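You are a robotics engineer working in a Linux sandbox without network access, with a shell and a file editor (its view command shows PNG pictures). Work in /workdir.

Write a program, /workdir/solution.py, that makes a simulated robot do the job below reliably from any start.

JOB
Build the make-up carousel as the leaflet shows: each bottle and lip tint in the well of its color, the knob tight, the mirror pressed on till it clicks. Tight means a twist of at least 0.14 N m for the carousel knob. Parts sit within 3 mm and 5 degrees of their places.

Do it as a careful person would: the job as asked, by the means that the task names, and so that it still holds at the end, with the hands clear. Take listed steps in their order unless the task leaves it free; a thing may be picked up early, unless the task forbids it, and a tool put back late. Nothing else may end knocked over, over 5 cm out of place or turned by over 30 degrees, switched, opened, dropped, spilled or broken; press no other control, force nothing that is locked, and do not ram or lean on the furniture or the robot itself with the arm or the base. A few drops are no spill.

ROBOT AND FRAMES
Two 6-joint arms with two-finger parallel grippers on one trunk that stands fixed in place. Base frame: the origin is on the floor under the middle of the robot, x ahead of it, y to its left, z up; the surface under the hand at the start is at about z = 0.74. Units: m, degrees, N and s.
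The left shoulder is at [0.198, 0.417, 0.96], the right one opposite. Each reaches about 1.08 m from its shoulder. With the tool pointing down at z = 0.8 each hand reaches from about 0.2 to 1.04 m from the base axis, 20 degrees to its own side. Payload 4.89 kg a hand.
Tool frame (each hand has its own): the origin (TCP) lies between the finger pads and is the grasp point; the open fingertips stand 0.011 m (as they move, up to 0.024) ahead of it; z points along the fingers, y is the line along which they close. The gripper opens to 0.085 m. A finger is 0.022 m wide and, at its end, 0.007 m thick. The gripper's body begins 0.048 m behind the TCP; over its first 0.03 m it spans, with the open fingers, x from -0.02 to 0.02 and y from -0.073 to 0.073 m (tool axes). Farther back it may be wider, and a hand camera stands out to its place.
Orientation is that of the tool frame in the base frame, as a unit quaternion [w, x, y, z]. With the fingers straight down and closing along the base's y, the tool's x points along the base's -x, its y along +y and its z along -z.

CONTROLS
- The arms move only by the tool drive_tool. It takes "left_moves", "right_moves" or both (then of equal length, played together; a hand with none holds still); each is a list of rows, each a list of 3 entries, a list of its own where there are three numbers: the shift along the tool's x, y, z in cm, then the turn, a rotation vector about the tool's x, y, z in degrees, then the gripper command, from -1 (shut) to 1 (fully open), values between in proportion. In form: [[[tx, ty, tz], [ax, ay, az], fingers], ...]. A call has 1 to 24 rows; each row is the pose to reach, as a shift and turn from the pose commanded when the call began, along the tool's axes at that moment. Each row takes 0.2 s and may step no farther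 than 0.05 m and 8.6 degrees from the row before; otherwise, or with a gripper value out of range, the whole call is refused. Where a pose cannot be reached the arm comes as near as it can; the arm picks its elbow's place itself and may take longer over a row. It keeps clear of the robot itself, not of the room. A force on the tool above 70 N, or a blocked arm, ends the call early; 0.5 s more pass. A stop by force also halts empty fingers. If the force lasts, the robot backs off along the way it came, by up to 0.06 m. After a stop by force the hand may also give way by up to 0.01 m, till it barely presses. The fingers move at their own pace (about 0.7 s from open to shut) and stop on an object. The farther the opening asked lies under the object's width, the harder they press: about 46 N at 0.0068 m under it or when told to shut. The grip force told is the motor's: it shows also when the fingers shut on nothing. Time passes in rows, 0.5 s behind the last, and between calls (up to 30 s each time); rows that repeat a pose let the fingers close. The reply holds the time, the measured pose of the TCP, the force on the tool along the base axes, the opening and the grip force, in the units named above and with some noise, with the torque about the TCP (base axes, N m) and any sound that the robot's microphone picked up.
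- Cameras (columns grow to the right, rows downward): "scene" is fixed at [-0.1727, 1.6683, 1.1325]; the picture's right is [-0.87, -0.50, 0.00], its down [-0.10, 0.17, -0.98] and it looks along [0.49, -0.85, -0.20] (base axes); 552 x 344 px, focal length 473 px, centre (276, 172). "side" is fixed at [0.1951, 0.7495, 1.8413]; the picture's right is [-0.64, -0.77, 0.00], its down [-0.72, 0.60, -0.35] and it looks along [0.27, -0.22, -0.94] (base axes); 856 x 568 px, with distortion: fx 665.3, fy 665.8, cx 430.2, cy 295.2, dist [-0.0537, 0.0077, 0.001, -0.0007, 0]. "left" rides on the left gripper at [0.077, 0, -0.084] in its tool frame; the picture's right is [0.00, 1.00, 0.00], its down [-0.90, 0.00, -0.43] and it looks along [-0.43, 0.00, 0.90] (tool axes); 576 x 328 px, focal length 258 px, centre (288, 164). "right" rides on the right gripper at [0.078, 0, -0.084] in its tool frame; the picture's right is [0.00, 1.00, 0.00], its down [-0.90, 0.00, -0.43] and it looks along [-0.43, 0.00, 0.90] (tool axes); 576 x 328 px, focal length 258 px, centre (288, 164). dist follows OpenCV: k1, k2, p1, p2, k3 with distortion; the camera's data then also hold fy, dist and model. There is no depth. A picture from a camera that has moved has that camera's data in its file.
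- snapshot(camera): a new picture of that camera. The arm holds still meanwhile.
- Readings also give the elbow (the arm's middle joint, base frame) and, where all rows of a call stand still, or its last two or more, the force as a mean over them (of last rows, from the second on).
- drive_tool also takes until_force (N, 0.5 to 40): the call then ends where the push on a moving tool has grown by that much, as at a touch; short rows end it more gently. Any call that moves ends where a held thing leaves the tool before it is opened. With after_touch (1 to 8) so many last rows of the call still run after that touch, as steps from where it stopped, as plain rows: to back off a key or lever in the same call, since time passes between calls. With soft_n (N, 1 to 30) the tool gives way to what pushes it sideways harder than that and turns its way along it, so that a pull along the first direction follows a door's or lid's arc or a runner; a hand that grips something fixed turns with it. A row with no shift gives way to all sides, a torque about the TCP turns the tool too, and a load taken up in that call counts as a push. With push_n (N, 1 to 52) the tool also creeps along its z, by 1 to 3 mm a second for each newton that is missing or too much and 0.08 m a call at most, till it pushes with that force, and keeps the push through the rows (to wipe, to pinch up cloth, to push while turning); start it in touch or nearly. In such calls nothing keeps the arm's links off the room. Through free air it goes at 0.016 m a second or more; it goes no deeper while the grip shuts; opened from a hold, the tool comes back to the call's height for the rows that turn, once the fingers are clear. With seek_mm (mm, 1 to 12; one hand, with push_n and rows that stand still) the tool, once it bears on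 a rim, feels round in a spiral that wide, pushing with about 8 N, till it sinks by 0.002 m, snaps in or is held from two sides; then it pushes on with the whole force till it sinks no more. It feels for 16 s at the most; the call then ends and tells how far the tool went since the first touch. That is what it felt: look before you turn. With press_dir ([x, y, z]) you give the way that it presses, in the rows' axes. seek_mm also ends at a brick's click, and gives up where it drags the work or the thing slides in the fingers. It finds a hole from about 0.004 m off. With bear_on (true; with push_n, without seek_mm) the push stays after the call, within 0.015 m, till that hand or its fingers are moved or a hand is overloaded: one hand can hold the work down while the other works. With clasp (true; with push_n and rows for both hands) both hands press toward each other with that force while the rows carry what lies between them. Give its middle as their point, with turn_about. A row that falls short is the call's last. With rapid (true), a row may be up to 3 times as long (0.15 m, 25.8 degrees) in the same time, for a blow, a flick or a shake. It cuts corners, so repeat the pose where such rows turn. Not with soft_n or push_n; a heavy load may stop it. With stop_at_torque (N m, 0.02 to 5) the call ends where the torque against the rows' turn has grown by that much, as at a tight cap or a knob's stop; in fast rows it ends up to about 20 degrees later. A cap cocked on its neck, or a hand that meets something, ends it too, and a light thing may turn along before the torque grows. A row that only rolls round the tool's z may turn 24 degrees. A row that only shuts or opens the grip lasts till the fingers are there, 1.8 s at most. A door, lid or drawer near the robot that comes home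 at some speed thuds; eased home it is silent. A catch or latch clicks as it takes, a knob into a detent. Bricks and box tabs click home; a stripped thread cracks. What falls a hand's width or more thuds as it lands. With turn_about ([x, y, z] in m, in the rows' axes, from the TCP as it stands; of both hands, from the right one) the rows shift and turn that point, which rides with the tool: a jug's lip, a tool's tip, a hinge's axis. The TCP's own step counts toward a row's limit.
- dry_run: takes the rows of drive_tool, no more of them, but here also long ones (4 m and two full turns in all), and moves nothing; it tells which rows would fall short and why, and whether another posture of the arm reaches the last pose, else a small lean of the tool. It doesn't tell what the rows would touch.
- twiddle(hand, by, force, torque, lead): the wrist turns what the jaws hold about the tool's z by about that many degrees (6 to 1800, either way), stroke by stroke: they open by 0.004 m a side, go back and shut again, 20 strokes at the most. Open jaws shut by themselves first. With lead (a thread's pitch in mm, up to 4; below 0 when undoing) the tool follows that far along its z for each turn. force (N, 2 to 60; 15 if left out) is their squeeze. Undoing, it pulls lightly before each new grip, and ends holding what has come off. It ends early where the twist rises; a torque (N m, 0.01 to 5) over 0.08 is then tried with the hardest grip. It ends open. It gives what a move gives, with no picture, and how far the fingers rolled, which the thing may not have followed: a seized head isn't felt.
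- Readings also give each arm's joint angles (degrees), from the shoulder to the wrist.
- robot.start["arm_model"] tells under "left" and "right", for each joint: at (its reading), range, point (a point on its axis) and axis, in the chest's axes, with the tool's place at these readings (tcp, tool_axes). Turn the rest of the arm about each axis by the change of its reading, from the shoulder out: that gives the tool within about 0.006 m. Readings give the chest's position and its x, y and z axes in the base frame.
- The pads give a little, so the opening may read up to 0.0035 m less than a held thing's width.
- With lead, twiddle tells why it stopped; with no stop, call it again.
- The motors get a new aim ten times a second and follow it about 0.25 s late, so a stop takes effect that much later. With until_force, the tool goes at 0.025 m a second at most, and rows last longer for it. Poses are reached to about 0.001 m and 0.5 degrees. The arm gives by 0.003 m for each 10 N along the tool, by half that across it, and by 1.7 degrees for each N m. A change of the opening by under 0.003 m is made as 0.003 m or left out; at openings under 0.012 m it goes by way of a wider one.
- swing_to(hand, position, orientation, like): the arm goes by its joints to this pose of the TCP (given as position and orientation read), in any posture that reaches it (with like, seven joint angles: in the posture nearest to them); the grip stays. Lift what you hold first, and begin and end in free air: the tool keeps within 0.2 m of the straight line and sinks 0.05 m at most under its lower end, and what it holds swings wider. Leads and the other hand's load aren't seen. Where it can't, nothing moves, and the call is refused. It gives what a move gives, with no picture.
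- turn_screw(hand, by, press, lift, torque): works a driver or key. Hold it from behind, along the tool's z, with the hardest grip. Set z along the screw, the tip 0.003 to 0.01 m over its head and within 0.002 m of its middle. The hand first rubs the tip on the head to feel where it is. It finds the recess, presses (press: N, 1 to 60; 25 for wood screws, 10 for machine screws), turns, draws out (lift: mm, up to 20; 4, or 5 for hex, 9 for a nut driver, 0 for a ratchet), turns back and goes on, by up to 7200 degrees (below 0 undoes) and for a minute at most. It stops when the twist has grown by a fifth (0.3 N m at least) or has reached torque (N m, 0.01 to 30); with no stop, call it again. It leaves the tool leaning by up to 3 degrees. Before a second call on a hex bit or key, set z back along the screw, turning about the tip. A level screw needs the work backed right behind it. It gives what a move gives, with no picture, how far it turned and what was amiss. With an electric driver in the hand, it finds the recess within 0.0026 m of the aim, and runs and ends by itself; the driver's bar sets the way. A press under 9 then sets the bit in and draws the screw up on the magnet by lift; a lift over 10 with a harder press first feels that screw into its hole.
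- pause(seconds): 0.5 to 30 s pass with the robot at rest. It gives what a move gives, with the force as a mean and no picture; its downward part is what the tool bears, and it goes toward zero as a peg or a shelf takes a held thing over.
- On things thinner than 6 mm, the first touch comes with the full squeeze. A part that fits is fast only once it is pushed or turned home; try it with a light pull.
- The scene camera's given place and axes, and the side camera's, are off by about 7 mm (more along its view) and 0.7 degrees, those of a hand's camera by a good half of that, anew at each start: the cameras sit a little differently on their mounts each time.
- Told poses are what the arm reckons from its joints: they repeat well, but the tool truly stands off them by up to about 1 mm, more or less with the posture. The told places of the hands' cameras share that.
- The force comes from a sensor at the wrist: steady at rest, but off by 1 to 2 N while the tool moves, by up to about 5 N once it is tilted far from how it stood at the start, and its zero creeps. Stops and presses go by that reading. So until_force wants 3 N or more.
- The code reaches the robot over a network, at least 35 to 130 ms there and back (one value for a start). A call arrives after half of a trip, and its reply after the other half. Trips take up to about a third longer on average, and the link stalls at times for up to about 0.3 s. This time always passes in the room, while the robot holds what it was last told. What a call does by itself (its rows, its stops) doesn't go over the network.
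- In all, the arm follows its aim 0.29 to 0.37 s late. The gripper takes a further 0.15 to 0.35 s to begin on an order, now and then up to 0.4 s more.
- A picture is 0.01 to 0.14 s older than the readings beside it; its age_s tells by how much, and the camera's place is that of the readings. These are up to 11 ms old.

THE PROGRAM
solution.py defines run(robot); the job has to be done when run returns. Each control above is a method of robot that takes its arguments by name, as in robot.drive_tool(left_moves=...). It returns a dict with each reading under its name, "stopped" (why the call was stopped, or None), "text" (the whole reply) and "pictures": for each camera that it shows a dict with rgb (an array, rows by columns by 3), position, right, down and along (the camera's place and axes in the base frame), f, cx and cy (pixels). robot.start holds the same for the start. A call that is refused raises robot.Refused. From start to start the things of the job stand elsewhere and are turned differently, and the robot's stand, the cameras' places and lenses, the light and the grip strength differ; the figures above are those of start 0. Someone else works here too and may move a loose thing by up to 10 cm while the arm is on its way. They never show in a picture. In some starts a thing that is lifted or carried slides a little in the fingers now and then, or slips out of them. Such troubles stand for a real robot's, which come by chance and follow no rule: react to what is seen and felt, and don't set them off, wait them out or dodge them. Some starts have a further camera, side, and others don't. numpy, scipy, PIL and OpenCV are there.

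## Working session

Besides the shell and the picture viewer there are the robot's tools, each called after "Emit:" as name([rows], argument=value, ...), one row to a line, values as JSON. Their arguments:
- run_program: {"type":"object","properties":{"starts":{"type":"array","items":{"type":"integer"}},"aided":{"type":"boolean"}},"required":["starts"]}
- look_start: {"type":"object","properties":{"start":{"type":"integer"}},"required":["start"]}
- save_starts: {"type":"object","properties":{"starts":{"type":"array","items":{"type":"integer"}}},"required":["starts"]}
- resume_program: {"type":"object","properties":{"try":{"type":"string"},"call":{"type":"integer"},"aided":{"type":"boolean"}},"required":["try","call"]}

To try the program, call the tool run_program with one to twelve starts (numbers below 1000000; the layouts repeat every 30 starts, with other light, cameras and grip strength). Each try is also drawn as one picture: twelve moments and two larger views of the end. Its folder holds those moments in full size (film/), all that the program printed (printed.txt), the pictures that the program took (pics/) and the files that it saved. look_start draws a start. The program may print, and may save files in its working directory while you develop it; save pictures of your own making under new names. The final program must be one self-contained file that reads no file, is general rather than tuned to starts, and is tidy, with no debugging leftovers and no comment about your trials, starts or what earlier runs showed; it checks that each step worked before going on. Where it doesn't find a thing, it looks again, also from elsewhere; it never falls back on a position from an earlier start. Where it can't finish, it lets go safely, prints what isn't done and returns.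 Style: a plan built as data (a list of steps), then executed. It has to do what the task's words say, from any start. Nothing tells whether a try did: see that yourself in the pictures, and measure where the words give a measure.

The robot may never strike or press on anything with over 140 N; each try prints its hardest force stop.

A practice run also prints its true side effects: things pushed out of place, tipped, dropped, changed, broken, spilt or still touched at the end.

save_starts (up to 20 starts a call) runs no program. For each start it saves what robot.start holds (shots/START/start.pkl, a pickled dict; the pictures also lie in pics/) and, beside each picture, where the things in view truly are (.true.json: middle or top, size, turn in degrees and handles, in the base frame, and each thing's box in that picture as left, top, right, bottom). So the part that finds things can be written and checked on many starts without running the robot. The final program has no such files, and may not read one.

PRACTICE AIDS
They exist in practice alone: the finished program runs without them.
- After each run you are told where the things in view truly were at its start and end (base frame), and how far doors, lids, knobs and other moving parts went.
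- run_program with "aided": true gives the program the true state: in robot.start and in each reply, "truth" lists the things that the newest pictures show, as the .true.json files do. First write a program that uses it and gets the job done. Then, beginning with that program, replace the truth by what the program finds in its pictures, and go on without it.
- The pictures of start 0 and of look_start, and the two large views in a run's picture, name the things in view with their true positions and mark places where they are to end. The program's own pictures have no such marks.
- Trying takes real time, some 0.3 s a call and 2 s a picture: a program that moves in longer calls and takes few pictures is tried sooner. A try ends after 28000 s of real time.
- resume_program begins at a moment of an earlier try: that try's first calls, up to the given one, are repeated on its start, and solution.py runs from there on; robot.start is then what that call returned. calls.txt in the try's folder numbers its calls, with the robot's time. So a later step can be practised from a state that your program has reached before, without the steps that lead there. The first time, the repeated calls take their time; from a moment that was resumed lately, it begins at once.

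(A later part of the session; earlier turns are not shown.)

```bash
cd /workdir; cat src/i_grasp.py src/b_parts.py
```

```text
# ---------------------------------------------------------------------------
# Choosing how to take a part so that it can also be put in its place
# ---------------------------------------------------------------------------

ALL_ROUND = range(0, 360, 15)
HOVER = 0.06
LEAST_ROOM, AMPLE_ROOM = 1.2 * MM, 8 * MM
# The gap beside each open finger, and what it costs.
GAPS = {6 * MM: 0.0, 3 * MM: 4.0}
SIGHT_LINE = Solids((Pose(CAMERA_ON_TOOL.p, turn_onto(UP, -CAMERA_ON_TOOL.p)), [cylinder(1, 0, 75)]))


@dataclass(frozen=True)
class Hold:
    """Where the pads may press on a part: the line of contact in its frame and its width there (mm).

    twist turns the hold about that line, in degrees.
    """
    width: float
    start: tuple
    end: tuple
    headings: tuple = ALL_ROUND
    cost: float = 0.0
    twist: float = 0.0


def band(width, low, high, headings=ALL_ROUND, cost=0.0):
    return Hold(width, (0, 0, low), (0, 0, high), headings, cost)


def across(width, half_thickness, level, cost=0.0, twist=0.0):
    """A hold on two opposite edges of a plate."""
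    return Hold(width, (0, -half_thickness, level), (0, half_thickness, level), (90, 270), cost, twist)


HOLDS = {
    "bearing": [band(47.6, 0, 8.6)],
    "large tier": [band(25.2, 14, 33.6)],
    "divider": [band(4, 20, 50, (0, 180)), band(56, 15, 40, (90, 270), 35.0), across(56, 2, 36, 45.0)],
    "spacer": [band(25.4, 14, 45.9)],
    "small tier": [band(25.6, 14, 37.7)],
    "washer": [band(25.6, -2, 1.5), band(25.6, 0.5, 4, cost=40.0)],
    "knob": [band(29.8, 0, 15.7)],
    "mirror": [across(2 * MIRROR_RADIUS, 2.5, MIRROR_CENTRE, 0.5 * abs(twist), twist) for twist in range(-60, 61, 20)]
              + [band(21.4, 0, 12.2, (90, 270), 30.0)],
    **{f"{colour} bottle": [band(15.7, 35, 61.3)] for colour in BOTTLES},
    **{f"{colour} tint": [band(18, 30, 65.4)] for colour in TINTS},
}


@dataclass(frozen=True, eq=False)
class Grasp:
    """A way to hold a part: the tool's pose in the part's frame."""
    tool: Pose
    width: float
    cost: float


@functools.cache
def grasps_of(hold):
    """The grasps of a hold at heading zero; the less of the pads bears, the more one costs."""
    line = np.linspace(hold.start, hold.end, 40) * MM
    length, tip = math.dist(hold.start, hold.end), tip_reach(hold.width * MM)
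    anchors = np.linspace(hold.start, hold.end, int(length / 3.5) + 2) * MM
    back = Pose(R=turn(z=-hold.headings[0]))
    back = back @ Pose().turned(turn(*unit(line[-1] - line[0]) * hold.twist), line[0])
    grasps = []
    slants = [(lean, bite) for lean in np.arange(-135, 136, 7.5)
              for bite in ((0, 1.2, 2.5) if length < 6 else (0,) if abs(lean) < 55 else (0, 5))]
    for (lean, bite), aside, anchor in itertools.product(slants, (0, -4.5, 4.5, -8.5, 8.5), anchors):
        tool = Pose(anchor, tool_axes(hold.headings[0], lean)) @ Pose([-aside * MM, 0, bite * MM - tip])
        on_pad = tool.inverse @ line
        margin = np.minimum(11 * MM - np.abs(on_pad[:, 0]), tip - on_pad[:, 2])
        contact = length * np.clip(margin / (2 * MM), 0, 1).mean()
        if contact > 0.45 * min(length, 17.0):
            cost = hold.cost + 35 * max(0.0, 1 - contact / min(length, 24.0)) + 0.25 * abs(aside)
            grasps.append(Grasp(back @ tool, hold.width * MM, cost))
    return grasps


@functools.cache
def gripper_solids(opening):
    return Solids((Pose(), gripper_pieces(opening)))


@functools.cache
def gripper_core(opening):
    """Points well inside the gripper."""
    shrunk = [replace(piece, half=piece.half - 3 * MM) for piece in gripper_pieces(opening)]
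    points = np.vstack([surface_points([piece], 0.015) for piece in shrunk])
    return points[points[:, 2] > -0.13]


def both_ways_up(thing):
    over = thing.pose.turned(thing.pose.R @ turn(x=180) @ thing.pose.R.T, thing.middle)
    return [thing.pose, over][:1 + thing.shape.flips]


@dataclass
class Landing:
    """A pose in which a part may be let go, the height of the way down to it, and what it costs:
    as it is, and turned about the part's axis."""
    pose: Pose
    rise: float
    cost: float = 0.0
    spin_cost: float = 0.0


@dataclass
class Transfer:
    """How a part that stands at source gets to its goal, and how wide the fingers open at either end."""
    hand: Hand
    grasp: Grasp
    source: Pose
    goal: Pose
    opening: float
    release: float
    cost: float


class Access:
    """What it costs to come straight down to a part in one pose, for each grasp of a hold and each heading.

    The costs are rough at first; settle adds what the room round the gripper costs.
    """
    CELL, CELLS = 3 * MM, 160

    def __init__(self, planner, hold, part, rise, wanted):
        self.planner, self.hand, self.scene = planner, planner.hand, planner.hand.scene
        self.part, self.rise, self.width = part, rise, hold.width * MM
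        self.cloud = part @ planner.thing.shape.cloud
        sunk = -self.scene.height_over_ground(self.cloud)
        self.sunk = sunk if sunk > -2 * MM else 0.0
        spins = Pose.stack([Pose(R=turn(z=heading)) for heading in hold.headings])
        self.tools = part @ spins @ Pose.stack([grasp.tool for grasp in grasps_of(hold)])[:, None]
        lean = np.degrees(np.arccos(np.clip(-self.tools.axis[..., 2], -1, 1)))
        self.costs = np.where((lean < 76) & wanted[:, None], 0.06 * lean + 0.002 * lean ** 2, np.inf)
        self.openings = np.zeros(self.costs.shape)
        for cost_of in (self.arm_cost, self.ground_cost, self.skyline_cost):
            places = np.argwhere(np.isfinite(self.costs))
            for first in range(0, len(places), 500):
                some = tuple(places[first:first + 500].T)
                self.costs[some] += cost_of(self.tools[some])

    def arm_cost(self, tools):
        costs = np.maximum(self.hand.effort(tools), self.hand.effort(tools.raised(self.rise)))
        return np.where(self.hand.shuns(tools), np.inf, costs)

    def ground_cost(self, tools):
        corners = tools.raised(self.sunk) @ gripper_solids(self.width).corners
        return np.where((corners[..., 2] - self.scene.ground(corners)).min(1) > 0.4 * MM, 0.0, np.inf)

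    def cells(self, points):
        index = np.round((points - self.part.p)[..., :2] / self.CELL).astype(int) + self.CELLS // 2
        return tuple(np.moveaxis(np.clip(index, 0, self.CELLS), -1, 0))

    def skyline(self):
        """The height of the highest thing over each place round the part."""
        points, heights = np.vstack([self.planner.obstacles, self.cloud]), np.zeros([self.CELLS + 1] * 2)
        np.maximum.at(heights, self.cells(points), points[:, 2])
        return np.pad(heights[1:-1, 1:-1], 1)

    def skyline_cost(self, tools):
        core = tools @ gripper_core(self.width + 2 * min(GAPS))
        return np.where((core[..., 2] > self.skyline[self.cells(core)]).all(1), 0.0, np.inf)

    def settle(self, *index):
        """Makes one cost exact, and tells whether it was rough till now."""
        if self.openings[index]:
            return False
        tool, options = self.tools[index], [(np.inf, FULL_OPENING)]
        if self.scene.is_above_ground(gripper_solids(self.width), tool.raised(self.sunk)):
            for gap, cost in GAPS.items():
                opening = self.width + 2 * gap
                if cost < min(options)[0] and all(
                        clearance(gripper_solids(opening), tool.raised(height), self.cloud, 0.003) > 2 * MM
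                        for height in (0.0, 0.01, 0.02)):
                    options.append((cost + self.planner.room_cost(tool, self.width, opening, self.rise), opening))
        cost, self.openings[index] = min(options)
        self.costs[index] += cost
        return True


class Planner:
    """Plans for one hand and one thing, as if the things in without were gone."""

    def __init__(self, hand, thing, without=()):
        self.hand, self.thing, self.scene = hand, thing, hand.scene
        self.obstacles = self.scene.obstacles([thing, *without])
        self.strays = [other for other in self.scene.loose() if other not in (thing, *without) and other.kind != "foot"]

    def room_cost(self, tool, width, opening, rise):
        solids = gripper_solids(opening)
        hull = tool @ solids.corners
        low, high = hull.min(0) - AMPLE_ROOM, hull.max(0) + AMPLE_ROOM + UP * rise
        near = self.obstacles[((self.obstacles > low) & (self.obstacles < high)).all(1)]
        room = clearance(gripper_solids(width), tool, near, AMPLE_ROOM)
        for height in np.arange(0, min(rise, near[:, 2].max(initial=0.0) - low[2]), 0.008):
            if room >= LEAST_ROOM:
                room = min(room, clearance(solids, tool.raised(height), near, AMPLE_ROOM))
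        if room < LEAST_ROOM:
            return np.inf
        return 20 * (1 - room / AMPLE_ROOM) ** 2 + 8 * (clearance(SIGHT_LINE, tool, near, 0.004) < 0.003)

    def is_clear(self, landing):
        """Whether no loose part stands where this one is to come down."""
        solids = Solids((Pose(), self.thing.shape.pieces))
        return all(clearance(solids, landing.pose.raised(height), other.pose @ other.shape.cloud) > 2 * MM
                   for other in self.strays for height in np.arange(0, 0.05, 0.004)
                   if flat_distance(other.middle, landing.pose.p) < other.shape.extent + self.thing.shape.extent)

    def sources(self):
        return [(hold, Access(self, hold, pose, HOVER, np.ones(len(grasps_of(hold)), bool)))
                for hold in HOLDS[self.thing.kind] for pose in both_ways_up(self.thing)]

    def choices(self, landings, suits):
        """Each grasp that may serve at both ends, behind the least that it can cost."""
        for landing, (hold, start) in itertools.product(filter(self.is_clear, landings), self.sources):
            grasps = grasps_of(hold)
            wanted = np.isfinite(start.costs.min(1)) & [suits(grasp) for grasp in grasps]
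            if wanted.any():
                end = Access(self, hold, landing.pose, landing.rise, wanted)
                spin_costs = np.where(np.eye(len(hold.headings)), 0.0, landing.spin_cost) + landing.cost
                for index in np.flatnonzero(np.isfinite(end.costs.min(1))):
                    extra = spin_costs + grasps[index].cost
                    yield (start.costs[index, :, None] + end.costs[index] + extra).min(), index, hold, start, end, extra

    def transfer(self, landings, suits=lambda grasp: True):
        """The best way to take the thing and let it go at one of the landings, or None."""
        best, limit, checks = None, 1000.0, 0
        for least, index, hold, start, end, extra in sorted(self.choices(landings, suits), key=lambda choice: choice[0]):
            while least < limit and checks < (400 if best else 2000):
                costs = start.costs[index, :, None] + end.costs[index] + extra
                least, (first, last) = costs.min(), np.unravel_index(costs.argmin(), costs.shape)
                if least < limit and (start.settle(index, first) or end.settle(index, last)):
                    checks += 1
                elif least < limit:
                    grasp = replace(grasps_of(hold)[index], tool=start.part.inverse @ start.tools[index, first])
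                    best = Transfer(self.hand, grasp, start.part, end.tools[index, last] @ grasp.tool.inverse,
                                    start.openings[index, first], end.openings[index, last], least)
                    limit = least - 1.0
        return best

    def push(self, pose, opening, rise):
        """The tool's best pose with its fingertips on the middle of the thing's top, or None."""
        top, options = pose @ (UP * self.thing.shape.height), []
        for heading, lean in itertools.product(ALL_ROUND, (0, 20, -20, 38, 46, -46)):
            tool = Pose(top, tool_axes(heading, lean)) @ Pose([-np.sign(lean) * 11 * MM, 0, -tip_reach(opening)])
            cost = 0.2 * abs(lean) + max(self.hand.effort(tool), self.hand.effort(tool.raised(rise)))
            if cost < np.inf and not self.hand.shuns(tool) and self.scene.is_above_ground(gripper_solids(opening), tool):
                options.append((cost + self.room_cost(tool.raised(2 * MM), opening, opening, rise), tool))
        cost, tool = min(options, key=lambda option: option[0], default=(np.inf, None))
        return tool if cost < np.inf else None

    def rests(self):
        """Poses in which the thing can be left on the tray, the most upright first, each with its landings."""
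        shape = self.thing.shape
        spots = list(self.scene.free_spots(self.thing, self.hand.arm.base, 2))
        for stance, spot in itertools.product(shape.stances(), spots):
            if stance.tilt < 1:
                yaws = range(0, 180, 45) if shape.symmetry == 180 else [0]
                rights_itself = shape.height < 2.2 * shape.radius and not shape.symmetry
                tipped = [Pose(spot, turn(*toward(way) * 25)) for way in range(0, 360, 90) if rights_itself]
                yield ([Landing(Pose(spot, turn(z=yaw)), HOVER) for yaw in yaws]
                       + [Landing(self.scene.on_ground(shape, pose), HOVER, 25.0) for pose in tipped])
            elif stance.tilt > 80:
                for yaw in range(0, 360, 45):
                    yield [Landing(Pose(spot, turn(z=yaw)) @ stance, HOVER)]


# ---------------------------------------------------------------------------
# The parts of the kit. Each frame stands in the middle of the part's underside.
# ---------------------------------------------------------------------------

BOTTLES = ("red", "teal", "yellow", "blue")
TINTS = ("pink", "orange", "purple", "brown")
KIT = ("foot", "bearing", "large tier", *["divider"] * 4, *[f"{colour} bottle" for colour in BOTTLES], "spacer",
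       "small tier", "washer", "knob", *[f"{colour} tint" for colour in TINTS], "mirror")
LARGE_PARTS = ["foot", "large tier", "small tier"]
TABLE_LEVEL, TRAY_THICKNESS = 0.740, 0.008
PLATE = 5.2
SLOT_RADIUS = 57.0
MIRROR_RADIUS, MIRROR_CENTRE = 26.0, 41.0
WELLS = {colour: toward(45 + 90 * i)[:2] * 65.0 for i, colour in enumerate(BOTTLES)}
WELLS |= {colour: toward(90 * i)[:2] * 38.0 for i, colour in enumerate(TINTS)}


def rim(radius, level, at=(0.0, 0.0)):
    """A round edge that takes up no room, as that of a hole or a thin lip."""
    return cylinder(radius, level, level, "", "t", at)


def slot_pieces(index):
    frame = Pose(R=turn(z=90 * index))
    return [box((35, 81), (side * 2.25, side * 5.25), (PLATE, 16.6), "cream", "x", frame)
            for side in (-1, 1)] + [
        box((start, start + 3), (-5.3, 5.3), (PLATE, 15), "cream", "", frame)
        for start in (25.5, 85.6)]


def well_pieces(colours, radius, top):
    return [cylinder(radius, PLATE, top, colour, "tbs", WELLS[colour]) for colour in colours]


def mirror_layer(radius, back, front, paint, edges):
    """A layer of the mirror's plate, whose glass faces -y."""
    return cylinder(radius, back, front, paint, edges, (0, 0, MIRROR_CENTRE), turn(x=90))


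@dataclass
class Shape:
    """A kind of part.

    symmetry: the turn about its axis after which it looks the same, 0 for a round part.
    flips: either end may be up. tilts: the tilts at which it can rest.
    """
    pieces: list
    height: float
    symmetry: float = 0.0
    flips: bool = False
    tilts: tuple = (0,)

    def __post_init__(self):
        self.cloud = surface_points(self.pieces, 4 * MM)
        self.middle = UP * self.height / 2
        self.radius = float(np.hypot(self.cloud[:, 0], self.cloud[:, 1]).max())
        self.shiny = {piece.paint for piece in self.pieces} <= {"gold", "steel", ""}
        self.extent = float(np.linalg.norm(self.cloud - self.middle, axis=1).max())

    def stances(self):
        """Its poses at rest, with its middle over the origin."""
        poses = [Pose(-turn(x=tilt) @ self.middle, turn(x=tilt)) for tilt in self.tilts]
        poses = [pose.raised(-Solids((pose, self.pieces)).lowest()) for pose in poses]
        return [Pose() if pose.tilt < 1 else pose for pose in poses]


SHAPES = {
    "foot": Shape([cylinder(60, 0, 4), cylinder(70, 4, 17, "marble", "tb"), cylinder(67.1, 17, 20.3, "marble", "t"),
                   cylinder(4.7, 20.3, 146.5, "", "s"), cylinder(3.9, 146.5, 160.3, "", "ts")], 0.1615),
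    "bearing": Shape([cylinder(23.8, 0.3, 8.5, "steel", "tb"), rim(5.1, 8.5)], 0.0088, 0, True, (0, 15)),
    "large tier": Shape([cylinder(92, 0, PLATE, "cream"), rim(92.2, 7.7), cylinder(13, PLATE, 33.5, "cream", "ts"),
                         rim(5.1, 33.5), *well_pieces(BOTTLES, 17.05, 16.0),
                         *[piece for i in range(4) for piece in slot_pieces(i)]], 0.034, 360),
    "divider": Shape([box((-28, 28), (-2, 2), (2, 40.5), "rose", "z"), box((-26, 26), (-2, 2), (0, 3), "rose"),
                      box((-18.5, 18.5), (-2, 2), (0, 50), "rose", "x"),
                      *[cylinder(radius, -2, 2, "rose", "s", (side * (28 - radius), 0, level), turn(x=90))
                        for side in (-1, 1) for radius, level in ((2, 2), (9.5, 40.5))]], 0.050, 180, tilts=(0, 90)),
    "spacer": Shape([cylinder(12.7, 0, 45.9, "gold", "tbs"), rim(6.7, 45.9)], 0.046, 0, True, (0, 90)),
    "small tier": Shape([cylinder(54, 0, PLATE, "cream"), rim(54.3, 7.7), cylinder(12.9, PLATE, 37.6, "cream", "ts"),
                         rim(5.2, 37.6), *well_pieces(TINTS, 12.0, 16.4)], 0.038, 360),
    "washer": Shape([cylinder(12.8, 0, 1.5, "iron", "t"), rim(4.4, 1.5)], 0.0015, 0, True),
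    "knob": Shape([cylinder(13.5, 0, 1.5, "gold"), cylinder(15, 1.5, 15.7, "gold", "tbs"),
                   cylinder(12, 15.7, 19.2, "gold"), cylinder(5, 19.2, 29, "gold", "ts"), rim(4.2, 0)], 0.0295, tilts=(0, 22, 90, 127)),
    "mirror": Shape([cylinder(10.7, 0, 12.2, "gold", "tbs"), cylinder(6, 12.2, 16, "gold"),
                     mirror_layer(24, -3.5, -1.5, "gold", "b"), mirror_layer(MIRROR_RADIUS, -1.5, 3.5, "gold", "tbs"),
                     mirror_layer(23.5, 3.0, 3.7, "", "t")], 0.067, 360, tilts=(97, -97)),
    "cup": Shape([cylinder(12.3, 0, 6, "shade", "tb"), rim(9.6, 6)], 0.006),
    "peg": Shape([cylinder(4.2, 0, 10, "shade", "tbs")], 0.010),
    "pedestal": Shape([cylinder(8, 0, 8.8), cylinder(4.2, 8.8, 14.8, "", "t")], 0.015),
    "rack": Shape([box((-35, 35), (side * 2.4, side * 6.4), (0, 10)) for side in (-1, 1)], 0.010, 180),
}
SHAPES |= {f"{colour} bottle": Shape([cylinder(12, 0, 1.8, colour), cylinder(13.7, 1.8, 28, colour, "bs"),
                                      cylinder(11.5, 28, 33.6, colour), cylinder(7.85, 33.6, 61, "black", "tbs")],
                                     0.062, tilts=(0, 90))
           for colour in BOTTLES}
SHAPES |= {f"{colour} tint": Shape([cylinder(8.6, 0.5, 22, "gold", "bs"), cylinder(9, 22, 65.3, colour, "tbs")],
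                                   0.066, tilts=(0, 90))
           for colour in TINTS}

# Parts that come on a stand, with the height at which they rest on it.
STANDS = {"divider": ("rack", 0.0), "washer": ("pedestal", 8.8 * MM)}
SHAPES |= {f"{kind} on {stand}": Shape(
    [replace(piece, pose=piece.pose.raised(height)) for piece in SHAPES[kind].pieces] + SHAPES[stand].pieces,
    SHAPES[kind].height + height, SHAPES[kind].symmetry) for kind, (stand, height) in STANDS.items()}


@dataclass(eq=False)
class Thing:
    """A part as the program believes it to stand."""
    kind: str
    pose: Pose
    score: float = 0.0
    host: "Thing" = None

    @property
    def shape(self):
        return SHAPES[self.kind]

    @property
    def placed(self):
        return self.pose, self.shape.pieces

    @property
    def middle(self):
        return self.pose @ self.shape.middle
```

```bash
cd /workdir; cat src/d_fit.py src/h_search.py
```

```text
# ---------------------------------------------------------------------------
# Pictures, and fitting a part's edges to them
# ---------------------------------------------------------------------------

EDGE_CHANNELS = np.array([[0.30, 0.45, 0.15], [0.70, -0.70, 0.0], [-0.30, -0.30, 0.60]], np.float32)
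FAINT_EDGE = 2.0
DIRECTIONS = 12


TRAY_COLOUR = np.array([0.10, 0.22, 4.7])

# Each paint against the tray, in logarithms: the corners of its patch of hues (red and blue
# over green), the spread about that patch, and its range of brightness.
PAINTS = {
    "tray": ([(0.0, -0.04), (0.0, 0.02)], 0.04, (-0.9, 0.4)),
    "wood": ([(0.02, -0.37), (0.11, -0.56)], 0.035, (-0.4, 0.7)),
    "shade": ([(0.0, -0.12), (0.0, 0.04)], 0.05, (-1.6, -0.4)),
    "marble": ([(-0.06, -0.20), (-0.05, -0.27)], 0.04, (0.15, 1.2)),
    "cream": ([(-0.03, -0.29), (0.01, -0.37)], 0.04, (-0.2, 0.9)),
    "steel": ([(-0.08, -0.20), (-0.04, -0.34)], 0.04, (-0.6, 1.2)),
    "iron": ([(-0.04, -0.10), (-0.05, -0.33)], 0.04, (-1.1, -0.3)),
    "black": ([(-0.03, -0.08), (-0.04, -0.30)], 0.07, (-2.5, -0.55)),
    "rose": ([(0.19, -0.21), (0.27, -0.25)], 0.05, (-0.7, 0.7)),
    "gold": ([(0.17, -0.3), (0.26, -0.6), (0.32, -1.2), (0.2, -1.1), (0.0, -0.7), (-0.04, -0.48), (0.14, -0.5)],
             0.035, (-1.1, 1.0)),
    "red": ([(0.85, -0.2), (1.9, -0.2), (1.9, 0.05), (0.95, 0.0)], 0.09, (-1.6, -0.1)),
    "teal": ([(-0.50, -0.18), (-2.00, -0.24)], 0.12, (-1.4, 0.4)),
    "yellow": ([(0.14, -1.00), (0.13, -2.30)], 0.09, (-0.8, 0.5)),
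    "blue": ([(-0.17, 0.30), (-0.55, 0.80)], 0.11, (-1.5, 0.3)),
    "pink": ([(0.45, 0.00), (0.78, 0.10)], 0.08, (-0.6, 0.7)),
    "orange": ([(0.55, -0.75), (0.70, -1.40)], 0.11, (-0.8, 0.5)),
    "purple": ([(0.38, 0.35), (0.70, 0.85)], 0.11, (-1.4, 0.4)),
    "brown": ([(0.33, -0.27), (0.47, -0.38), (0.52, -0.6), (0.36, -0.55)], 0.04, (-1.7, -0.2)),
}


def as_map(shares):
    """Values from 0 to 1, packed into bytes."""
    return cv2.convertScaleAbs(shares, alpha=255)


def sample(image, pixels):
    """An image's values at fractional pixel positions; those of a packed map come unpacked."""
    grid = np.asarray(pixels, np.float32)
    shape = grid.shape[:-1] + image.shape[2:]
    if not grid.size:
        return np.zeros(shape)
    values = cv2.remap(image, grid.reshape(-1, *grid.shape[-2:]), None, cv2.INTER_LINEAR, borderMode=cv2.BORDER_REPLICATE)
    return values.reshape(shape) * np.float32(1 / 255 if image.dtype == np.uint8 else 1)


def tally(image, pixels, moves):
    """The sum of a map over the pixels for each move of them all, beside their number."""
    sums = sample(image, pixels.astype(np.float32) + moves[:, None].astype(np.float32)).sum(1)
    return np.array([sums, np.full(len(moves), len(pixels))])


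@functools.cache
def hue_chart(name):
    """How much each hue, in hundredths from -2.5 on, looks like the paint."""
    corners, spread, _ = PAINTS[name]
    outside = np.ones((500, 500), np.uint8)
    cv2.fillPoly(outside, [np.round((np.array(corners) + 2.5) * 100).astype(np.int32)], 0)
    return as_map(np.exp(-0.5 * (cv2.distanceTransform(outside, cv2.DIST_L2, 5) / (100 * spread)) ** 2))


class Camera:
    """A hand's camera: its lens, and as they are learnt, its place on the tool and the tray's colour in it."""

    def __init__(self, picture, tool):
        axes = np.array([picture["right"], picture["down"], picture["along"]]).T
        self.given = tool.inverse @ Pose(picture["position"], Rotation.from_matrix(axes).as_matrix())
        self.error = Pose()
        self.focal = picture["f"]
        self.centre = np.array([picture["cx"], picture["cy"]]) - 0.5
        self.size = np.array(np.shape(picture["rgb"])[1::-1])
        self.tray_colour = TRAY_COLOUR
        self.calibrated = False
        self.balanced(np.asarray(picture["rgb"], np.float32))

    def balanced(self, rgb):
        """A picture's hues and brightness against the tray, whose colour is learnt anew if enough of it shows."""
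        logs = np.log(rgb + 6)
        colour = np.dstack([logs[..., [0, 2]] - logs[..., 1:2], np.log(rgb.mean(2) + 6)])
        red, blue, light = np.moveaxis(colour - TRAY_COLOUR, 2, 0)
        on_tray = (np.abs(red + blue) < 0.14) & (np.abs(red - blue) < 0.35) & (light > -0.8)
        if on_tray.mean() > 0.05:
            self.tray_colour = np.median(colour[on_tray], 0)
        return colour - self.tray_colour


class Sight:
    """What a hand's camera has before it, with the tool in some pose."""

    def __init__(self, device, tool, opening, load=None, grip=None):
        self.device, self.tool, self.load = device, tool, load
        self.focal, self.centre, self.size = device.focal, device.centre, device.size
        self.hand = [(tool, gripper_pieces(opening))] + ([(tool @ grip, load.shape.pieces)] if load else [])

    @property
    def camera(self):
        return self.tool @ self.device.given @ self.device.error

    def project(self, points):
        local = self.camera.inverse @ points
        return self.centre + self.focal * local[..., :2] / np.maximum(local[..., 2:], 1e-4)

    def rays(self, pixels):
        plane = (np.asarray(pixels, float) - self.centre) / self.focal
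        return np.concatenate([plane, np.ones_like(plane[..., :1])], -1) @ self.camera.R.T

    def contains(self, pixels, border=4):
        return ((pixels > border) & (pixels < self.size - 1 - border)).all(-1)


class View(Sight):
    """A sight with its picture."""

    def __init__(self, rgb, *sight):
        super().__init__(*sight)
        rgb = cv2.GaussianBlur(np.asarray(rgb, np.float32), (0, 0), 0.7)
        self.channels = rgb @ EDGE_CHANNELS.T
        self.colour = self.device.balanced(rgb).astype(np.float16)
        self.paints = {}

    def paint(self, name):
        """A map of how much each pixel looks like the paint."""
        if name not in self.paints:
            colour = self.colour.astype(np.float32)
            beyond = colour[..., 2] - np.clip(colour[..., 2], *PAINTS[name][2])
            likeness = sample(hue_chart(name), (colour[..., :2] + 2.5) * 100) * np.exp(-0.5 * (beyond / 0.15) ** 2)
            self.paints[name] = as_map(likeness * (1 - self.paint("wood") / 255) if name == "gold" else likeness)
        return self.paints[name]

    def edge_maps(self):
        """Thinned and blurred edges, one map for each direction, stacked below one another."""
        gx, gy = (cv2.Sobel(self.channels, -1, *order, ksize=3, scale=0.125) for order in ((1, 0), (0, 1)))
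        xx, xy, yy = (gx * gx).sum(2), (gx * gy).sum(2), (gy * gy).sum(2)
        angle = 0.5 * np.arctan2(2 * xy, xx - yy)
        strength = np.sqrt(np.hypot(2 * xy, xx - yy))
        here = np.stack(np.meshgrid(*(np.arange(n, dtype=np.float32) for n in self.size)), -1)
        across = np.dstack([np.cos(angle), np.sin(angle)])
        beside = [cv2.remap(strength, here + side * across, None, cv2.INTER_LINEAR) for side in (-1, 1)]
        crest = (strength >= np.maximum(*beside)) * np.clip((strength - 0.4 * FAINT_EDGE) / (1.6 * FAINT_EDGE), 0, 1)
        off = (np.abs(wrap(np.degrees(angle) - 180 * k / DIRECTIONS, 180)) for k in range(DIRECTIONS))
        return np.vstack([as_map(2.6 * cv2.GaussianBlur(crest * np.clip((30 - each) / 15, 0, 1), (0, 0), 0.9))
                          for each in off])

    def edge_support(self, edges, moves):
        """A tally of how well edges of the right direction pass through an outline's points."""
        direction = np.round(np.arctan2(edges.normals[:, 1], edges.normals[:, 0]) * DIRECTIONS / np.pi) % DIRECTIONS
        return tally(self.edge_maps, edges.pixels + direction[:, None] * [0, self.size[1]], moves)

    def pixels_around(self, thing, count):
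        """A grid of about count by count pixels over the thing."""
        corners = self.project(thing.pose @ thing.shape.cloud[::5])
        low, high = np.maximum(corners.min(0) - 3, 1), np.minimum(corners.max(0) + 3, self.size - 2)
        step = max(1.0, np.sqrt(np.maximum(high - low, 0).prod()) / count)
        return np.stack(np.meshgrid(*(np.arange(a, b, step) for a, b in zip(low, high))), -1).reshape(-1, 2)

    def uncovered(self, things=()):
        """A mask of the pixels that neither the hand, its load nor these things cover."""
        mask = np.full(self.size[::-1], 255, np.uint8)
        for pose, pieces in self.hand + [thing.placed for thing in things]:
            for piece in Solids((pose, pieces)).pieces:
                local = (self.camera.inverse @ pose) @ piece.corners(MM)
                if local[:, 2].min() > 0.005:
                    corners = self.centre + self.focal * local[:, :2] / local[:, 2:]
                    cv2.fillConvexPoly(mask, cv2.convexHull(corners.round().astype(np.int32)), 0)
        return mask


def piece_edges(piece, eye, spacing):
    """Points and directions along a piece's marked edges, in its own frame, seen from eye."""
    def line(start, end):
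        count = max(2, int(np.linalg.norm(end - start) / spacing))
        shares = (np.arange(count)[:, None] + 0.5) / count
        return start + (end - start) * shares, np.tile(unit(end - start), (count, 1))

    if not piece.round:
        for index in [i for i, name in enumerate("xyz") if name in piece.edges]:
            for signs in itertools.product((-1, 1), repeat=2):
                yield line(*(piece.half * np.insert(signs, index, end) for end in (-1, 1)))
        return
    radius, height = piece.half[0], piece.half[2]
    angles = np.linspace(0, 2 * np.pi, max(12, int(2 * np.pi * radius / spacing)), endpoint=False)
    ring = np.stack([np.cos(angles), np.sin(angles), 0 * angles], 1)
    for name, level in (("t", height), ("b", -height)):
        if name in piece.edges:
            yield ring * radius + UP * level, ring[:, [1, 0, 2]] * [-1, 1, 0]
    away = np.hypot(eye[0], eye[1])
    if "s" in piece.edges and away > 1.2 * radius:
        for side in (-1, 1):
            rim = toward(bearing_of(eye) + side * np.degrees(np.arccos(radius / away))) * radius
            yield line(rim - UP * height, rim + UP * height)


@dataclass
class Outline:
    """The edge points of a part that a view should show."""
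    points: np.ndarray
    pixels: np.ndarray
    normals: np.ndarray
    share: float


def in_the_way(view, thing, others):
    """The gripper and those of the other placed parts that may hide some of the thing."""
    eye, middle = view.camera.p, thing.middle
    line = middle - eye
    near = view.hand[:1 if view.load and view.load.kind == thing.kind else 2]
    for pose, pieces in others:
        along = np.clip((pose.p - eye) @ line / (line @ line), 0.0, 1.0)
        if np.linalg.norm(eye + along * line - pose.p) < thing.shape.extent + extent_of(pieces):
            near.append((pose, pieces))
    return Solids(*near)


def outline(view, thing, others=(), step=3.0):
    eye, pose = view.camera.p, thing.pose
    distance = np.linalg.norm(thing.middle - eye)
    if not view.contains(view.project(thing.middle), -view.focal * thing.shape.extent / distance):
        return Outline(np.zeros((0, 3)), np.zeros((0, 2)), np.zeros((0, 2)), 0.0)
    points, directions = [np.zeros((0, 3))], [np.zeros((0, 3))]
    for piece in thing.shape.pieces:
        frame = pose @ piece.pose
        for where, along in piece_edges(piece, frame.inverse @ eye, step * distance / view.focal):
            points.append(frame @ where)
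            directions.append(along @ frame.R.T)
    points, directions = np.vstack(points), np.vstack(directions)
    facing = Solids(thing.placed).cast(eye, points - eye, -0.12 * MM)[0] > 0.999
    points, directions = points[facing], directions[facing]
    pixels = view.project(points)
    along = view.project(points + directions * MM) - pixels
    free = in_the_way(view, thing, others).cast(eye, points - eye, 0.6 * MM)[0] > 0.985
    keep = view.contains(pixels) & free
    return Outline(points[keep], pixels[keep], unit(along[keep])[:, ::-1] * [1, -1],
                   keep.sum() / max(1, len(keep)))


def edge_strength(view, pixels, normals):
    """How sharply the picture changes across the normals, less what it changes along them."""
    def change(way):
        step = sample(view.channels, pixels + way) - sample(view.channels, pixels - way)
        return np.linalg.norm(step, axis=-1) / 1.4

    return np.maximum(change(0.7 * normals) - 0.5 * change(0.7 * normals[..., ::-1] * [1, -1]), 0)


def nearest_edges(view, pixels, normals, reach):
    """For each outline point the offset to the picture's edge, and a weight for it."""
    offsets = np.arange(-reach - 0.5, reach + 0.75, 0.5)
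    normals = normals[:, None]
    strength = edge_strength(view, pixels[:, None] + offsets[:, None] * normals, normals)
    before, here, after = strength[:, :-2], strength[:, 1:-1], strength[:, 2:]
    merit = np.where((here >= before) & (here > after) & (here > FAINT_EDGE),
                     np.sqrt(here) * np.exp(-(offsets[1:-1] / reach) ** 2), 0.0)
    best = np.arange(len(merit)), merit.argmax(1)
    bend = np.minimum(before[best] - 2 * here[best] + after[best], -1e-6)
    offset = offsets[1:-1][best[1]] + 0.25 * np.clip((before[best] - after[best]) / bend, -2, 2)
    return offset, np.where(merit[best] > 0, np.minimum(here[best] / 8.0, 1.0), 0.0)


def best_shift(view, edges, reach):
    """The shift in pixels that lays the whole outline best on the picture's edges."""
    ticks = np.arange(-reach, reach + 0.5)
    shifts = np.stack(np.meshgrid(ticks, ticks), -1).reshape(-1, 2)
    merit = view.edge_support(edges, shifts)[0]
    return shifts[(merit * (1 - 0.1 * (shifts ** 2).sum(1) / reach ** 2)).argmax()]


def edge_equations(view, pose, edges, reach, shift):
    """Offsets to the picture's edges, their weights, and how they change with part and camera."""
    offset, weight = nearest_edges(view, edges.pixels + shift, edges.normals, reach)
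    weight = weight / (1 + (offset / (0.35 * reach)) ** 2) ** 2
    camera = view.camera
    local = camera.inverse @ edges.points
    depth = local[:, 2:]
    slope = view.focal / depth * np.hstack(
        [edges.normals, -(edges.normals * local[:, :2]).sum(1, keepdims=True) / depth])
    world, degree = slope @ camera.R.T, np.pi / 180
    by_part = np.hstack([world, np.cross(edges.points - pose.p, world) * degree])
    by_camera = -np.hstack([slope, np.cross(local, slope) * degree])
    return offset + edges.normals @ shift, weight, by_part, by_camera


class Tie:
    """How far a part may lie off a pose: in mm along and in degrees about a frame's axes."""

    def __init__(self, pose, shifts, turns, frame=None):
        frame = frame or Pose(pose.p)
        lever = np.cross(np.eye(3), frame.p - pose.p).T * np.pi / 180
        change = np.block([[frame.R.T, frame.R.T @ lever], [np.zeros((3, 3)), frame.R.T]])
        change /= np.append(np.multiply(shifts, MM), turns)[:, None]
        self.pose, self.stiffness = Pose(pose.p, pose.R), change.T @ change

    def pull(self, pose):
< truncated lines 299-336 >
...-----
# Finding the tray and the parts in pictures
# ---------------------------------------------------------------------------

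SEARCH_PITCH = 3 * MM
TRAY_BORDER = 5.5 * MM
FOUND, SURE = 0.48, 0.68
# About how high over a large part's underside a thing that has fallen onto it comes to lie.
DECK_LEVELS = {"foot": 22 * MM, "large tier": 12 * MM, "small tier": 12 * MM}


def painted(views, points, paint):
    """The mean over the views of a paint at these points, and how many views show each."""
    total, count = np.zeros((2, *points.shape[:-1]))
    for view in views:
        pixels = view.project(points)
        shown = view.contains(pixels) & (sample(view.uncovered(), pixels) > 0.99)
        total += shown * sample(view.paint(paint), pixels)
        count += shown
    return total / np.maximum(count, 1), count


def largest_patch(mask, least):
    labels, count = ndimage.label(ndimage.binary_opening(mask, iterations=3))
    sizes = np.bincount(labels.ravel())[1:]
    return labels == sizes.argmax() + 1 if count and sizes.max() > least else None


def find_tray(views, level):
    """The tray's frame (y away from the robot) and half sizes, and whether all of it was seen."""
    pitch = 0.003
    grid = level_grid(Pose([0.7, 0.0, level], turn(z=20)), (0.8, 1.2), pitch)
    purple, seen = painted(views, grid, "tray")
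    region = largest_patch(purple > 0.45, 0.01 / pitch ** 2)
    if region is None:
        return None
    centre, size, angle = cv2.minAreaRect(grid[region][:, :2].astype(np.float32))
    if size[0] < size[1]:
        size, angle = size[::-1], angle + 90
    if toward(angle + 90)[:2] @ centre < 0:
        angle += 180
    tray, half = Pose([*centre, level], turn(z=angle)), np.array(size) / 2 + TRAY_BORDER
    around = (np.abs((tray.inverse @ grid)[..., :2]) < half + 0.02).all(-1)
    return tray, half, (seen[around] > 0).mean() > 0.95


def find_leaflet(scene, views):
    """The ends of the leaflet's lower edge; if it isn't seen, all the room behind the tray."""
    pitch, (half_length, half_depth) = 0.003, scene.tray_half
    behind = scene.tray @ Pose([0.0, half_depth + 0.14, -TRAY_THICKNESS])
    grid = level_grid(behind, (half_length + 0.1, 0.13), pitch)
    white = ndimage.binary_closing(painted(views, grid, "steel")[0] > 0.55, iterations=3)
    region = largest_patch(white, 0.008 / pitch ** 2)
    if region is not None:
        hull = cv2.convexHull((behind.inverse @ grid[region])[:, :2].astype(np.float32))
        corners = np.pad(cv2.approxPolyDP(hull, 0.008, True)[:, 0], ((0, 0), (0, 1)))
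        left, right = max(zip(corners, np.roll(corners, -1, 0)), key=lambda side: side[1][0] - side[0][0])
        if right[0] - left[0] > 0.3:
            return behind @ np.array([left + 0.02 * unit(left - right), right + 0.02 * unit(right - left)])
    return behind @ np.array([[-half_length, -0.12, 0.0], [half_length, -0.12, 0.0]])


@functools.cache
def probes(kind, up):
    """Points just inside the part, which show their piece's paint from above, and just outside, which don't."""
    shape, groups, eye = SHAPES[kind], {}, np.multiply(up, 10.0)
    solids = Solids((Pose(), shape.pieces))
    for piece in shape.pieces:
        if piece.paint:
            skin = piece.pose.inverse @ surface_points([piece], 5 * MM)
            inside = piece.pose @ (skin * np.maximum(1 - 2 * MM / piece.half, 0.0))
            inside = inside[[bool(solids.pieces[index].paint) for index in solids.cast(eye, inside - eye)[1]]]
            outside = piece.pose @ (skin * (1 + 5 * MM / piece.half))
            outside = outside[solids.distance(outside) > 3 * MM]
            groups.setdefault((piece.paint, 1.0), []).extend(inside)
            groups.setdefault((piece.paint, -0.5), []).extend(outside)
    chance = np.random.default_rng(0)
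    return {key: chance.permutation(points)[:40] for key, points in groups.items() if points}


class PaintVolume:
    """How strongly the views agree on a paint at each place over the table, or over a large part."""

    def __init__(self, scene, views, known, region=None, deck=None):
        self.scene, self.views, self.layers = scene, views, {}
        self.masks = [view.uncovered([thing for thing in known if not (deck and thing.kind in LARGE_PARTS)])
                      for view in views]
        if deck:
            centre = deck.pose.p + UP * DECK_LEVELS[deck.kind]
            self.grid = level_grid(Pose(centre, scene.tray.R), [deck.shape.radius + 0.015] * 2, SEARCH_PITCH)
            self.on_table = np.linalg.norm(self.grid - centre, axis=-1) < deck.shape.radius + 0.015
            return
        centre, half = region or (scene.tray.p, scene.tray_half + (0.14, 0.12))
        self.grid = level_grid(Pose(centre, scene.tray.R), half, SEARCH_PITCH)
        self.grid[..., 2] = scene.ground(self.grid)
        table = sum(painted(views, self.grid, paint)[0] for paint in ("tray", "wood")) > 0.6
        self.on_table = ndimage.binary_fill_holes(
            ndimage.distance_transform_edt(~ndimage.binary_opening(table, iterations=3)) < 9)
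        if scene.leaflet.n:
            self.on_table &= KDTree(scene.leaflet.data[:, :2]).query(self.grid[..., :2])[0] > 0.012

    def layer(self, paint, index):
        if (paint, index) not in self.layers:
            points = (self.grid + UP * index * SEARCH_PITCH).astype(np.float32)
            total, count = np.zeros((2, *points.shape[:2]), np.float32)
            for view, mask in zip(self.views, self.masks):
                pixels = view.project(points).astype(np.float32)
                shown = cv2.remap(mask, pixels, None, cv2.INTER_NEAREST) > 0
                total += shown * sample(view.paint(paint), pixels)
                count += shown
            self.layers[paint, index] = np.pad((total / (count + 0.3)) ** 1.3, 40)
        return self.layers[paint, index]

    def match(self, kind, stance):
        """For each place of the grid, how well the part in that stance explains the paints."""
        (rows, columns), groups = self.grid.shape[:2], probes(kind, tuple(stance.R[2].round(2)))
        merits = {paint: np.zeros((rows, columns), np.float32) for paint, _ in groups}
        for (paint, sign), points in groups.items():
            cells = np.round((stance @ points) / SEARCH_PITCH).astype(int)
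            cells = cells[(cells[:, 2] >= 0) & (cells[:, 2] < 26)] + (40, 40, 0)
            for x, y, z in cells:
                merits[paint] += self.layer(paint, z)[y:y + rows, x:x + columns] * np.float32(sign / len(cells))
        floors = [np.maximum(merit, 0) + (0.01 if paint in BOTTLES + TINTS else 0.1) for paint, merit in merits.items()]
        return np.prod(floors, 0) ** (1 / len(floors)) * self.on_table

    def seeds(self, kind, stance, count):
        """The likeliest places of the part in one stance, each with its poses for all turns."""
        shape, paints = SHAPES[kind], {piece.paint for piece in SHAPES[kind].pieces}
        self.layers = {key: layer for key, layer in self.layers.items() if key[0] in paints}
        period = shape.symmetry if stance.tilt < 1 else 180 if shape.flips and stance.tilt > 89 else 360
        stances = [Pose(R=turn(z=yaw)) @ stance for yaw in np.arange(0, max(period, 1), 10)]
        merits = np.array([self.match(kind, each).astype(np.float16) for each in stances])
        best = merits.max(0).astype(np.float32)
        peaks = np.argwhere((best == ndimage.maximum_filter(best, 7)) & (best > max(0.12, 0.4 * best.max())))
        for y, x in sorted(peaks, key=lambda peak: -best[tuple(peak)])[:count]:
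            top, left = max(0, y - 4), max(0, x - 4)
            near = merits[:, top:y + 5, left:x + 5]
            spots = [np.unravel_index(each.argmax(), each.shape) for each in near]
            order = np.argsort(-near.max((1, 2)))[:36 if shape.shiny else 4]
            yield [Pose(self.grid[top + spots[k][0], left + spots[k][1]], self.scene.tray.R) @ stances[k]
                   for k in order]


def agreement(thing, views, others, shifts=np.zeros((1, 3))):
    """How well the pictures bear out the thing's edges and paints, from 0 to 1, for each shift."""
    around = [other.placed for other in others if other is not thing]
    solids = Solids(thing.placed)
    (support, spill), paints = np.zeros((2, 2, len(shifts))), collections.defaultdict(float)
    for view in views:
        edges = outline(view, thing, around, 3.0 if len(shifts) == 1 else 4.5)
        if len(edges.points) < 8 or edges.share < 0.25:
            continue
        moves = view.project(thing.middle + shifts) - view.project(thing.middle)
        support += view.edge_support(edges, moves)
        inner = view.pixels_around(thing, 12)
        pixels = np.vstack([inner, edges.pixels + 2.5 * edges.normals, edges.pixels - 2.5 * edges.normals])
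        depth, index = solids.cast(view.camera.p, view.rays(pixels))
        shown = depth < in_the_way(view, thing, around).cast(view.camera.p, view.rays(pixels), MM)[0]
        hit, count = np.isfinite(depth)[len(inner):], len(edges.pixels)
        spilt = ~hit & np.roll(hit, count)
        names = np.array([piece.paint for piece in solids.pieces])[index]
        for name in set(names[shown]) - {""}:
            paints[name] += tally(view.paint(name), pixels[shown & (names == name)], moves)
            beside = pixels[len(inner):][spilt & (np.roll(names[len(inner):], count) == name)]
            spill += tally(view.paint(name), beside, moves)
    if not paints:
        return np.zeros(len(shifts))
    sums, counts = np.swapaxes(list(paints.values()), 0, 1)
    colour = np.minimum(np.average(sums / counts, 0, counts ** 0.5) / 0.7, 1.0) * (1 - 0.6 * spill[0] / (spill[1] + 1))
    return (support[0] / support[1]) ** 0.7 * colour ** 0.5


def by_score(thing):
    return thing.score


def shift_grid(reach, pitch, heights):
    ticks = np.arange(-reach, reach + pitch / 2, pitch)
    return np.stack(np.meshgrid(ticks, ticks, heights), -1).reshape(-1, 3) * MM


def shifted(thing, views, others, shifts):
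    scores = agreement(thing, views, others, shifts)
    return Thing(thing.kind, thing.pose.moved(shifts[scores.argmax()]), scores.max())


def fitted(thing, views, others):
    thing = Thing(thing.kind, thing.pose)
    fit([thing], [resting_tie(thing, views)], views, others, reaches=(2.5, 2, 2, 1.5))
    thing.score = agreement(thing, views, others)[0]
    return thing


def wobbles(thing):
    """The thing turned a little about those of its axes about which it can be, and would look, different."""
    tipped = thing.pose.tilt > 2 or thing.shape.symmetry == 360
    axes = thing.pose.R.T[[tipped or thing.kind == "divider", tipped, thing.shape.symmetry > 0]]
    return [Thing(thing.kind, thing.pose.turned(turn(*axis * angle), thing.middle))
            for axis in axes for angle in (-12, -8, -4, 4, 8, 12)]


def best_of(kind, poses, views, others):
    """The thing that fits the views best, starting from about these poses."""
    deep = len(views) > 2
    coarse = shift_grid(7.5, 1.5, np.arange(-8, 9, 4) if deep else [0])
    fine = shift_grid(4.5, 0.75, np.arange(-6, 7, 1.5) if deep else [0])
    near = shift_grid(3, 1, np.arange(-6, 7, 2) if deep else [0])
    trials = sorted((shifted(Thing(kind, pose), views, others, coarse) for pose in poses), key=by_score)[-3:]
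    if trials[-1].score < 0.25:
        return trials[-1]
    best = max((fitted(thing, views, others) for thing in trials), key=by_score)
    for _ in range(4):
        turned = [shifted(thing, views, others, near) for thing in wobbles(best) if 0.3 < best.score < SURE]
        other = max([shifted(best, views, others, fine), *turned], key=by_score)
        if other not in turned and best.pose.gap(other.pose)[0] < 0.8 * MM:
            break
        other = fitted(other, views, others)
        if other.score < best.score + 0.005:
            break
        best = other
    return best


def likeliest(kind, poses, views, others):
    return max((Thing(kind, pose, agreement(Thing(kind, pose), views, others)[0]) for pose in poses), key=by_score)


def best_spin(thing, views, others, spins):
    """The thing as the views show it to be turned about its axis, if it is a tier or the mirror."""
    spins = spins if thing.shape.symmetry == 360 else [0]
    return likeliest(thing.kind, [thing.pose @ Pose(R=turn(z=spin)) for spin in spins], views, others)


def overlap(a, b):
    """Whether two things take up much of the same room."""
    small, large = sorted((a, b), key=lambda thing: thing.shape.extent)
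    if np.linalg.norm(a.middle - b.middle) > a.shape.extent + b.shape.extent:
        return False
    return (Solids(large.placed).distance(small.pose @ small.shape.cloud[::3]) < 1.5 * MM).mean() > 0.25


def resting_tie(thing, views):
    """A resting part's freedom in a fit: several views may also tell its height and a lean."""
    if thing.pose.tilt < 2:
        upright = Pose(thing.pose.p, turn_onto(thing.pose.axis, UP) @ thing.pose.R)
        return Tie(upright, (6, 6, 3 if len(views) > 2 else 0.7), (0.05, 0.05, 10), Pose(thing.middle))
    if len(views) > 2:
        return Tie(thing.pose, (6, 6, 3), (5, 5, 10), Pose(thing.middle))
    return Tie(thing.pose, (6, 6, 0.7), (0.3, 0.3, 10), Pose(thing.middle))


def search(scene, views, kinds, known, region=None, least=FOUND, deck=None):
    """The things of these kinds that the views show beside the known ones, and their stands."""
    volume, found = PaintVolume(scene, views, known, region, deck), []
    candidates = {kind: [] for kind in kinds}
    for kind, things in candidates.items():
        forms = [f"{kind} on {STANDS[kind][0]}", kind] if kind in STANDS and not deck else [kind]
        for form, stance in [(form, stance) for form in forms for stance in SHAPES[form].stances()]:
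            for poses in volume.seeds(form, stance, kinds.count(kind) + 3):
                if sum(thing.score > SURE for thing in things) >= kinds.count(kind):
                    break
                if not any(overlap(Thing(form, poses[0]), other) for other in known):
                    things.append(best_of(form, poses, views, known))
    wanted = list(kinds)
    ranked = sorted(((kind, thing) for kind, things in candidates.items() for thing in things),
                    key=lambda pair: -pair[1].score - 0.05 * (pair[0] != pair[1].kind))
    for kind, thing in ranked:
        if kind in wanted and thing.score > 0.7 * least and not any(overlap(thing, other) for other in found):
            wanted.remove(kind)
            found.append(thing)
    for index, thing in enumerate(found if len(found) > 1 else []):
        found[index] = best_of(thing.kind, [thing.pose], views, known + found[:index] + found[index + 1:])
    return [part for thing in found if thing.score > least for part in off_stand(thing)]


def off_stand(thing):
    kind, _, stand = thing.kind.partition(" on ")
    if not stand:
        return [thing]
    return [Thing(kind, thing.pose @ Pose(UP * STANDS[kind][1]), thing.score), Thing(stand, thing.pose)]
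```

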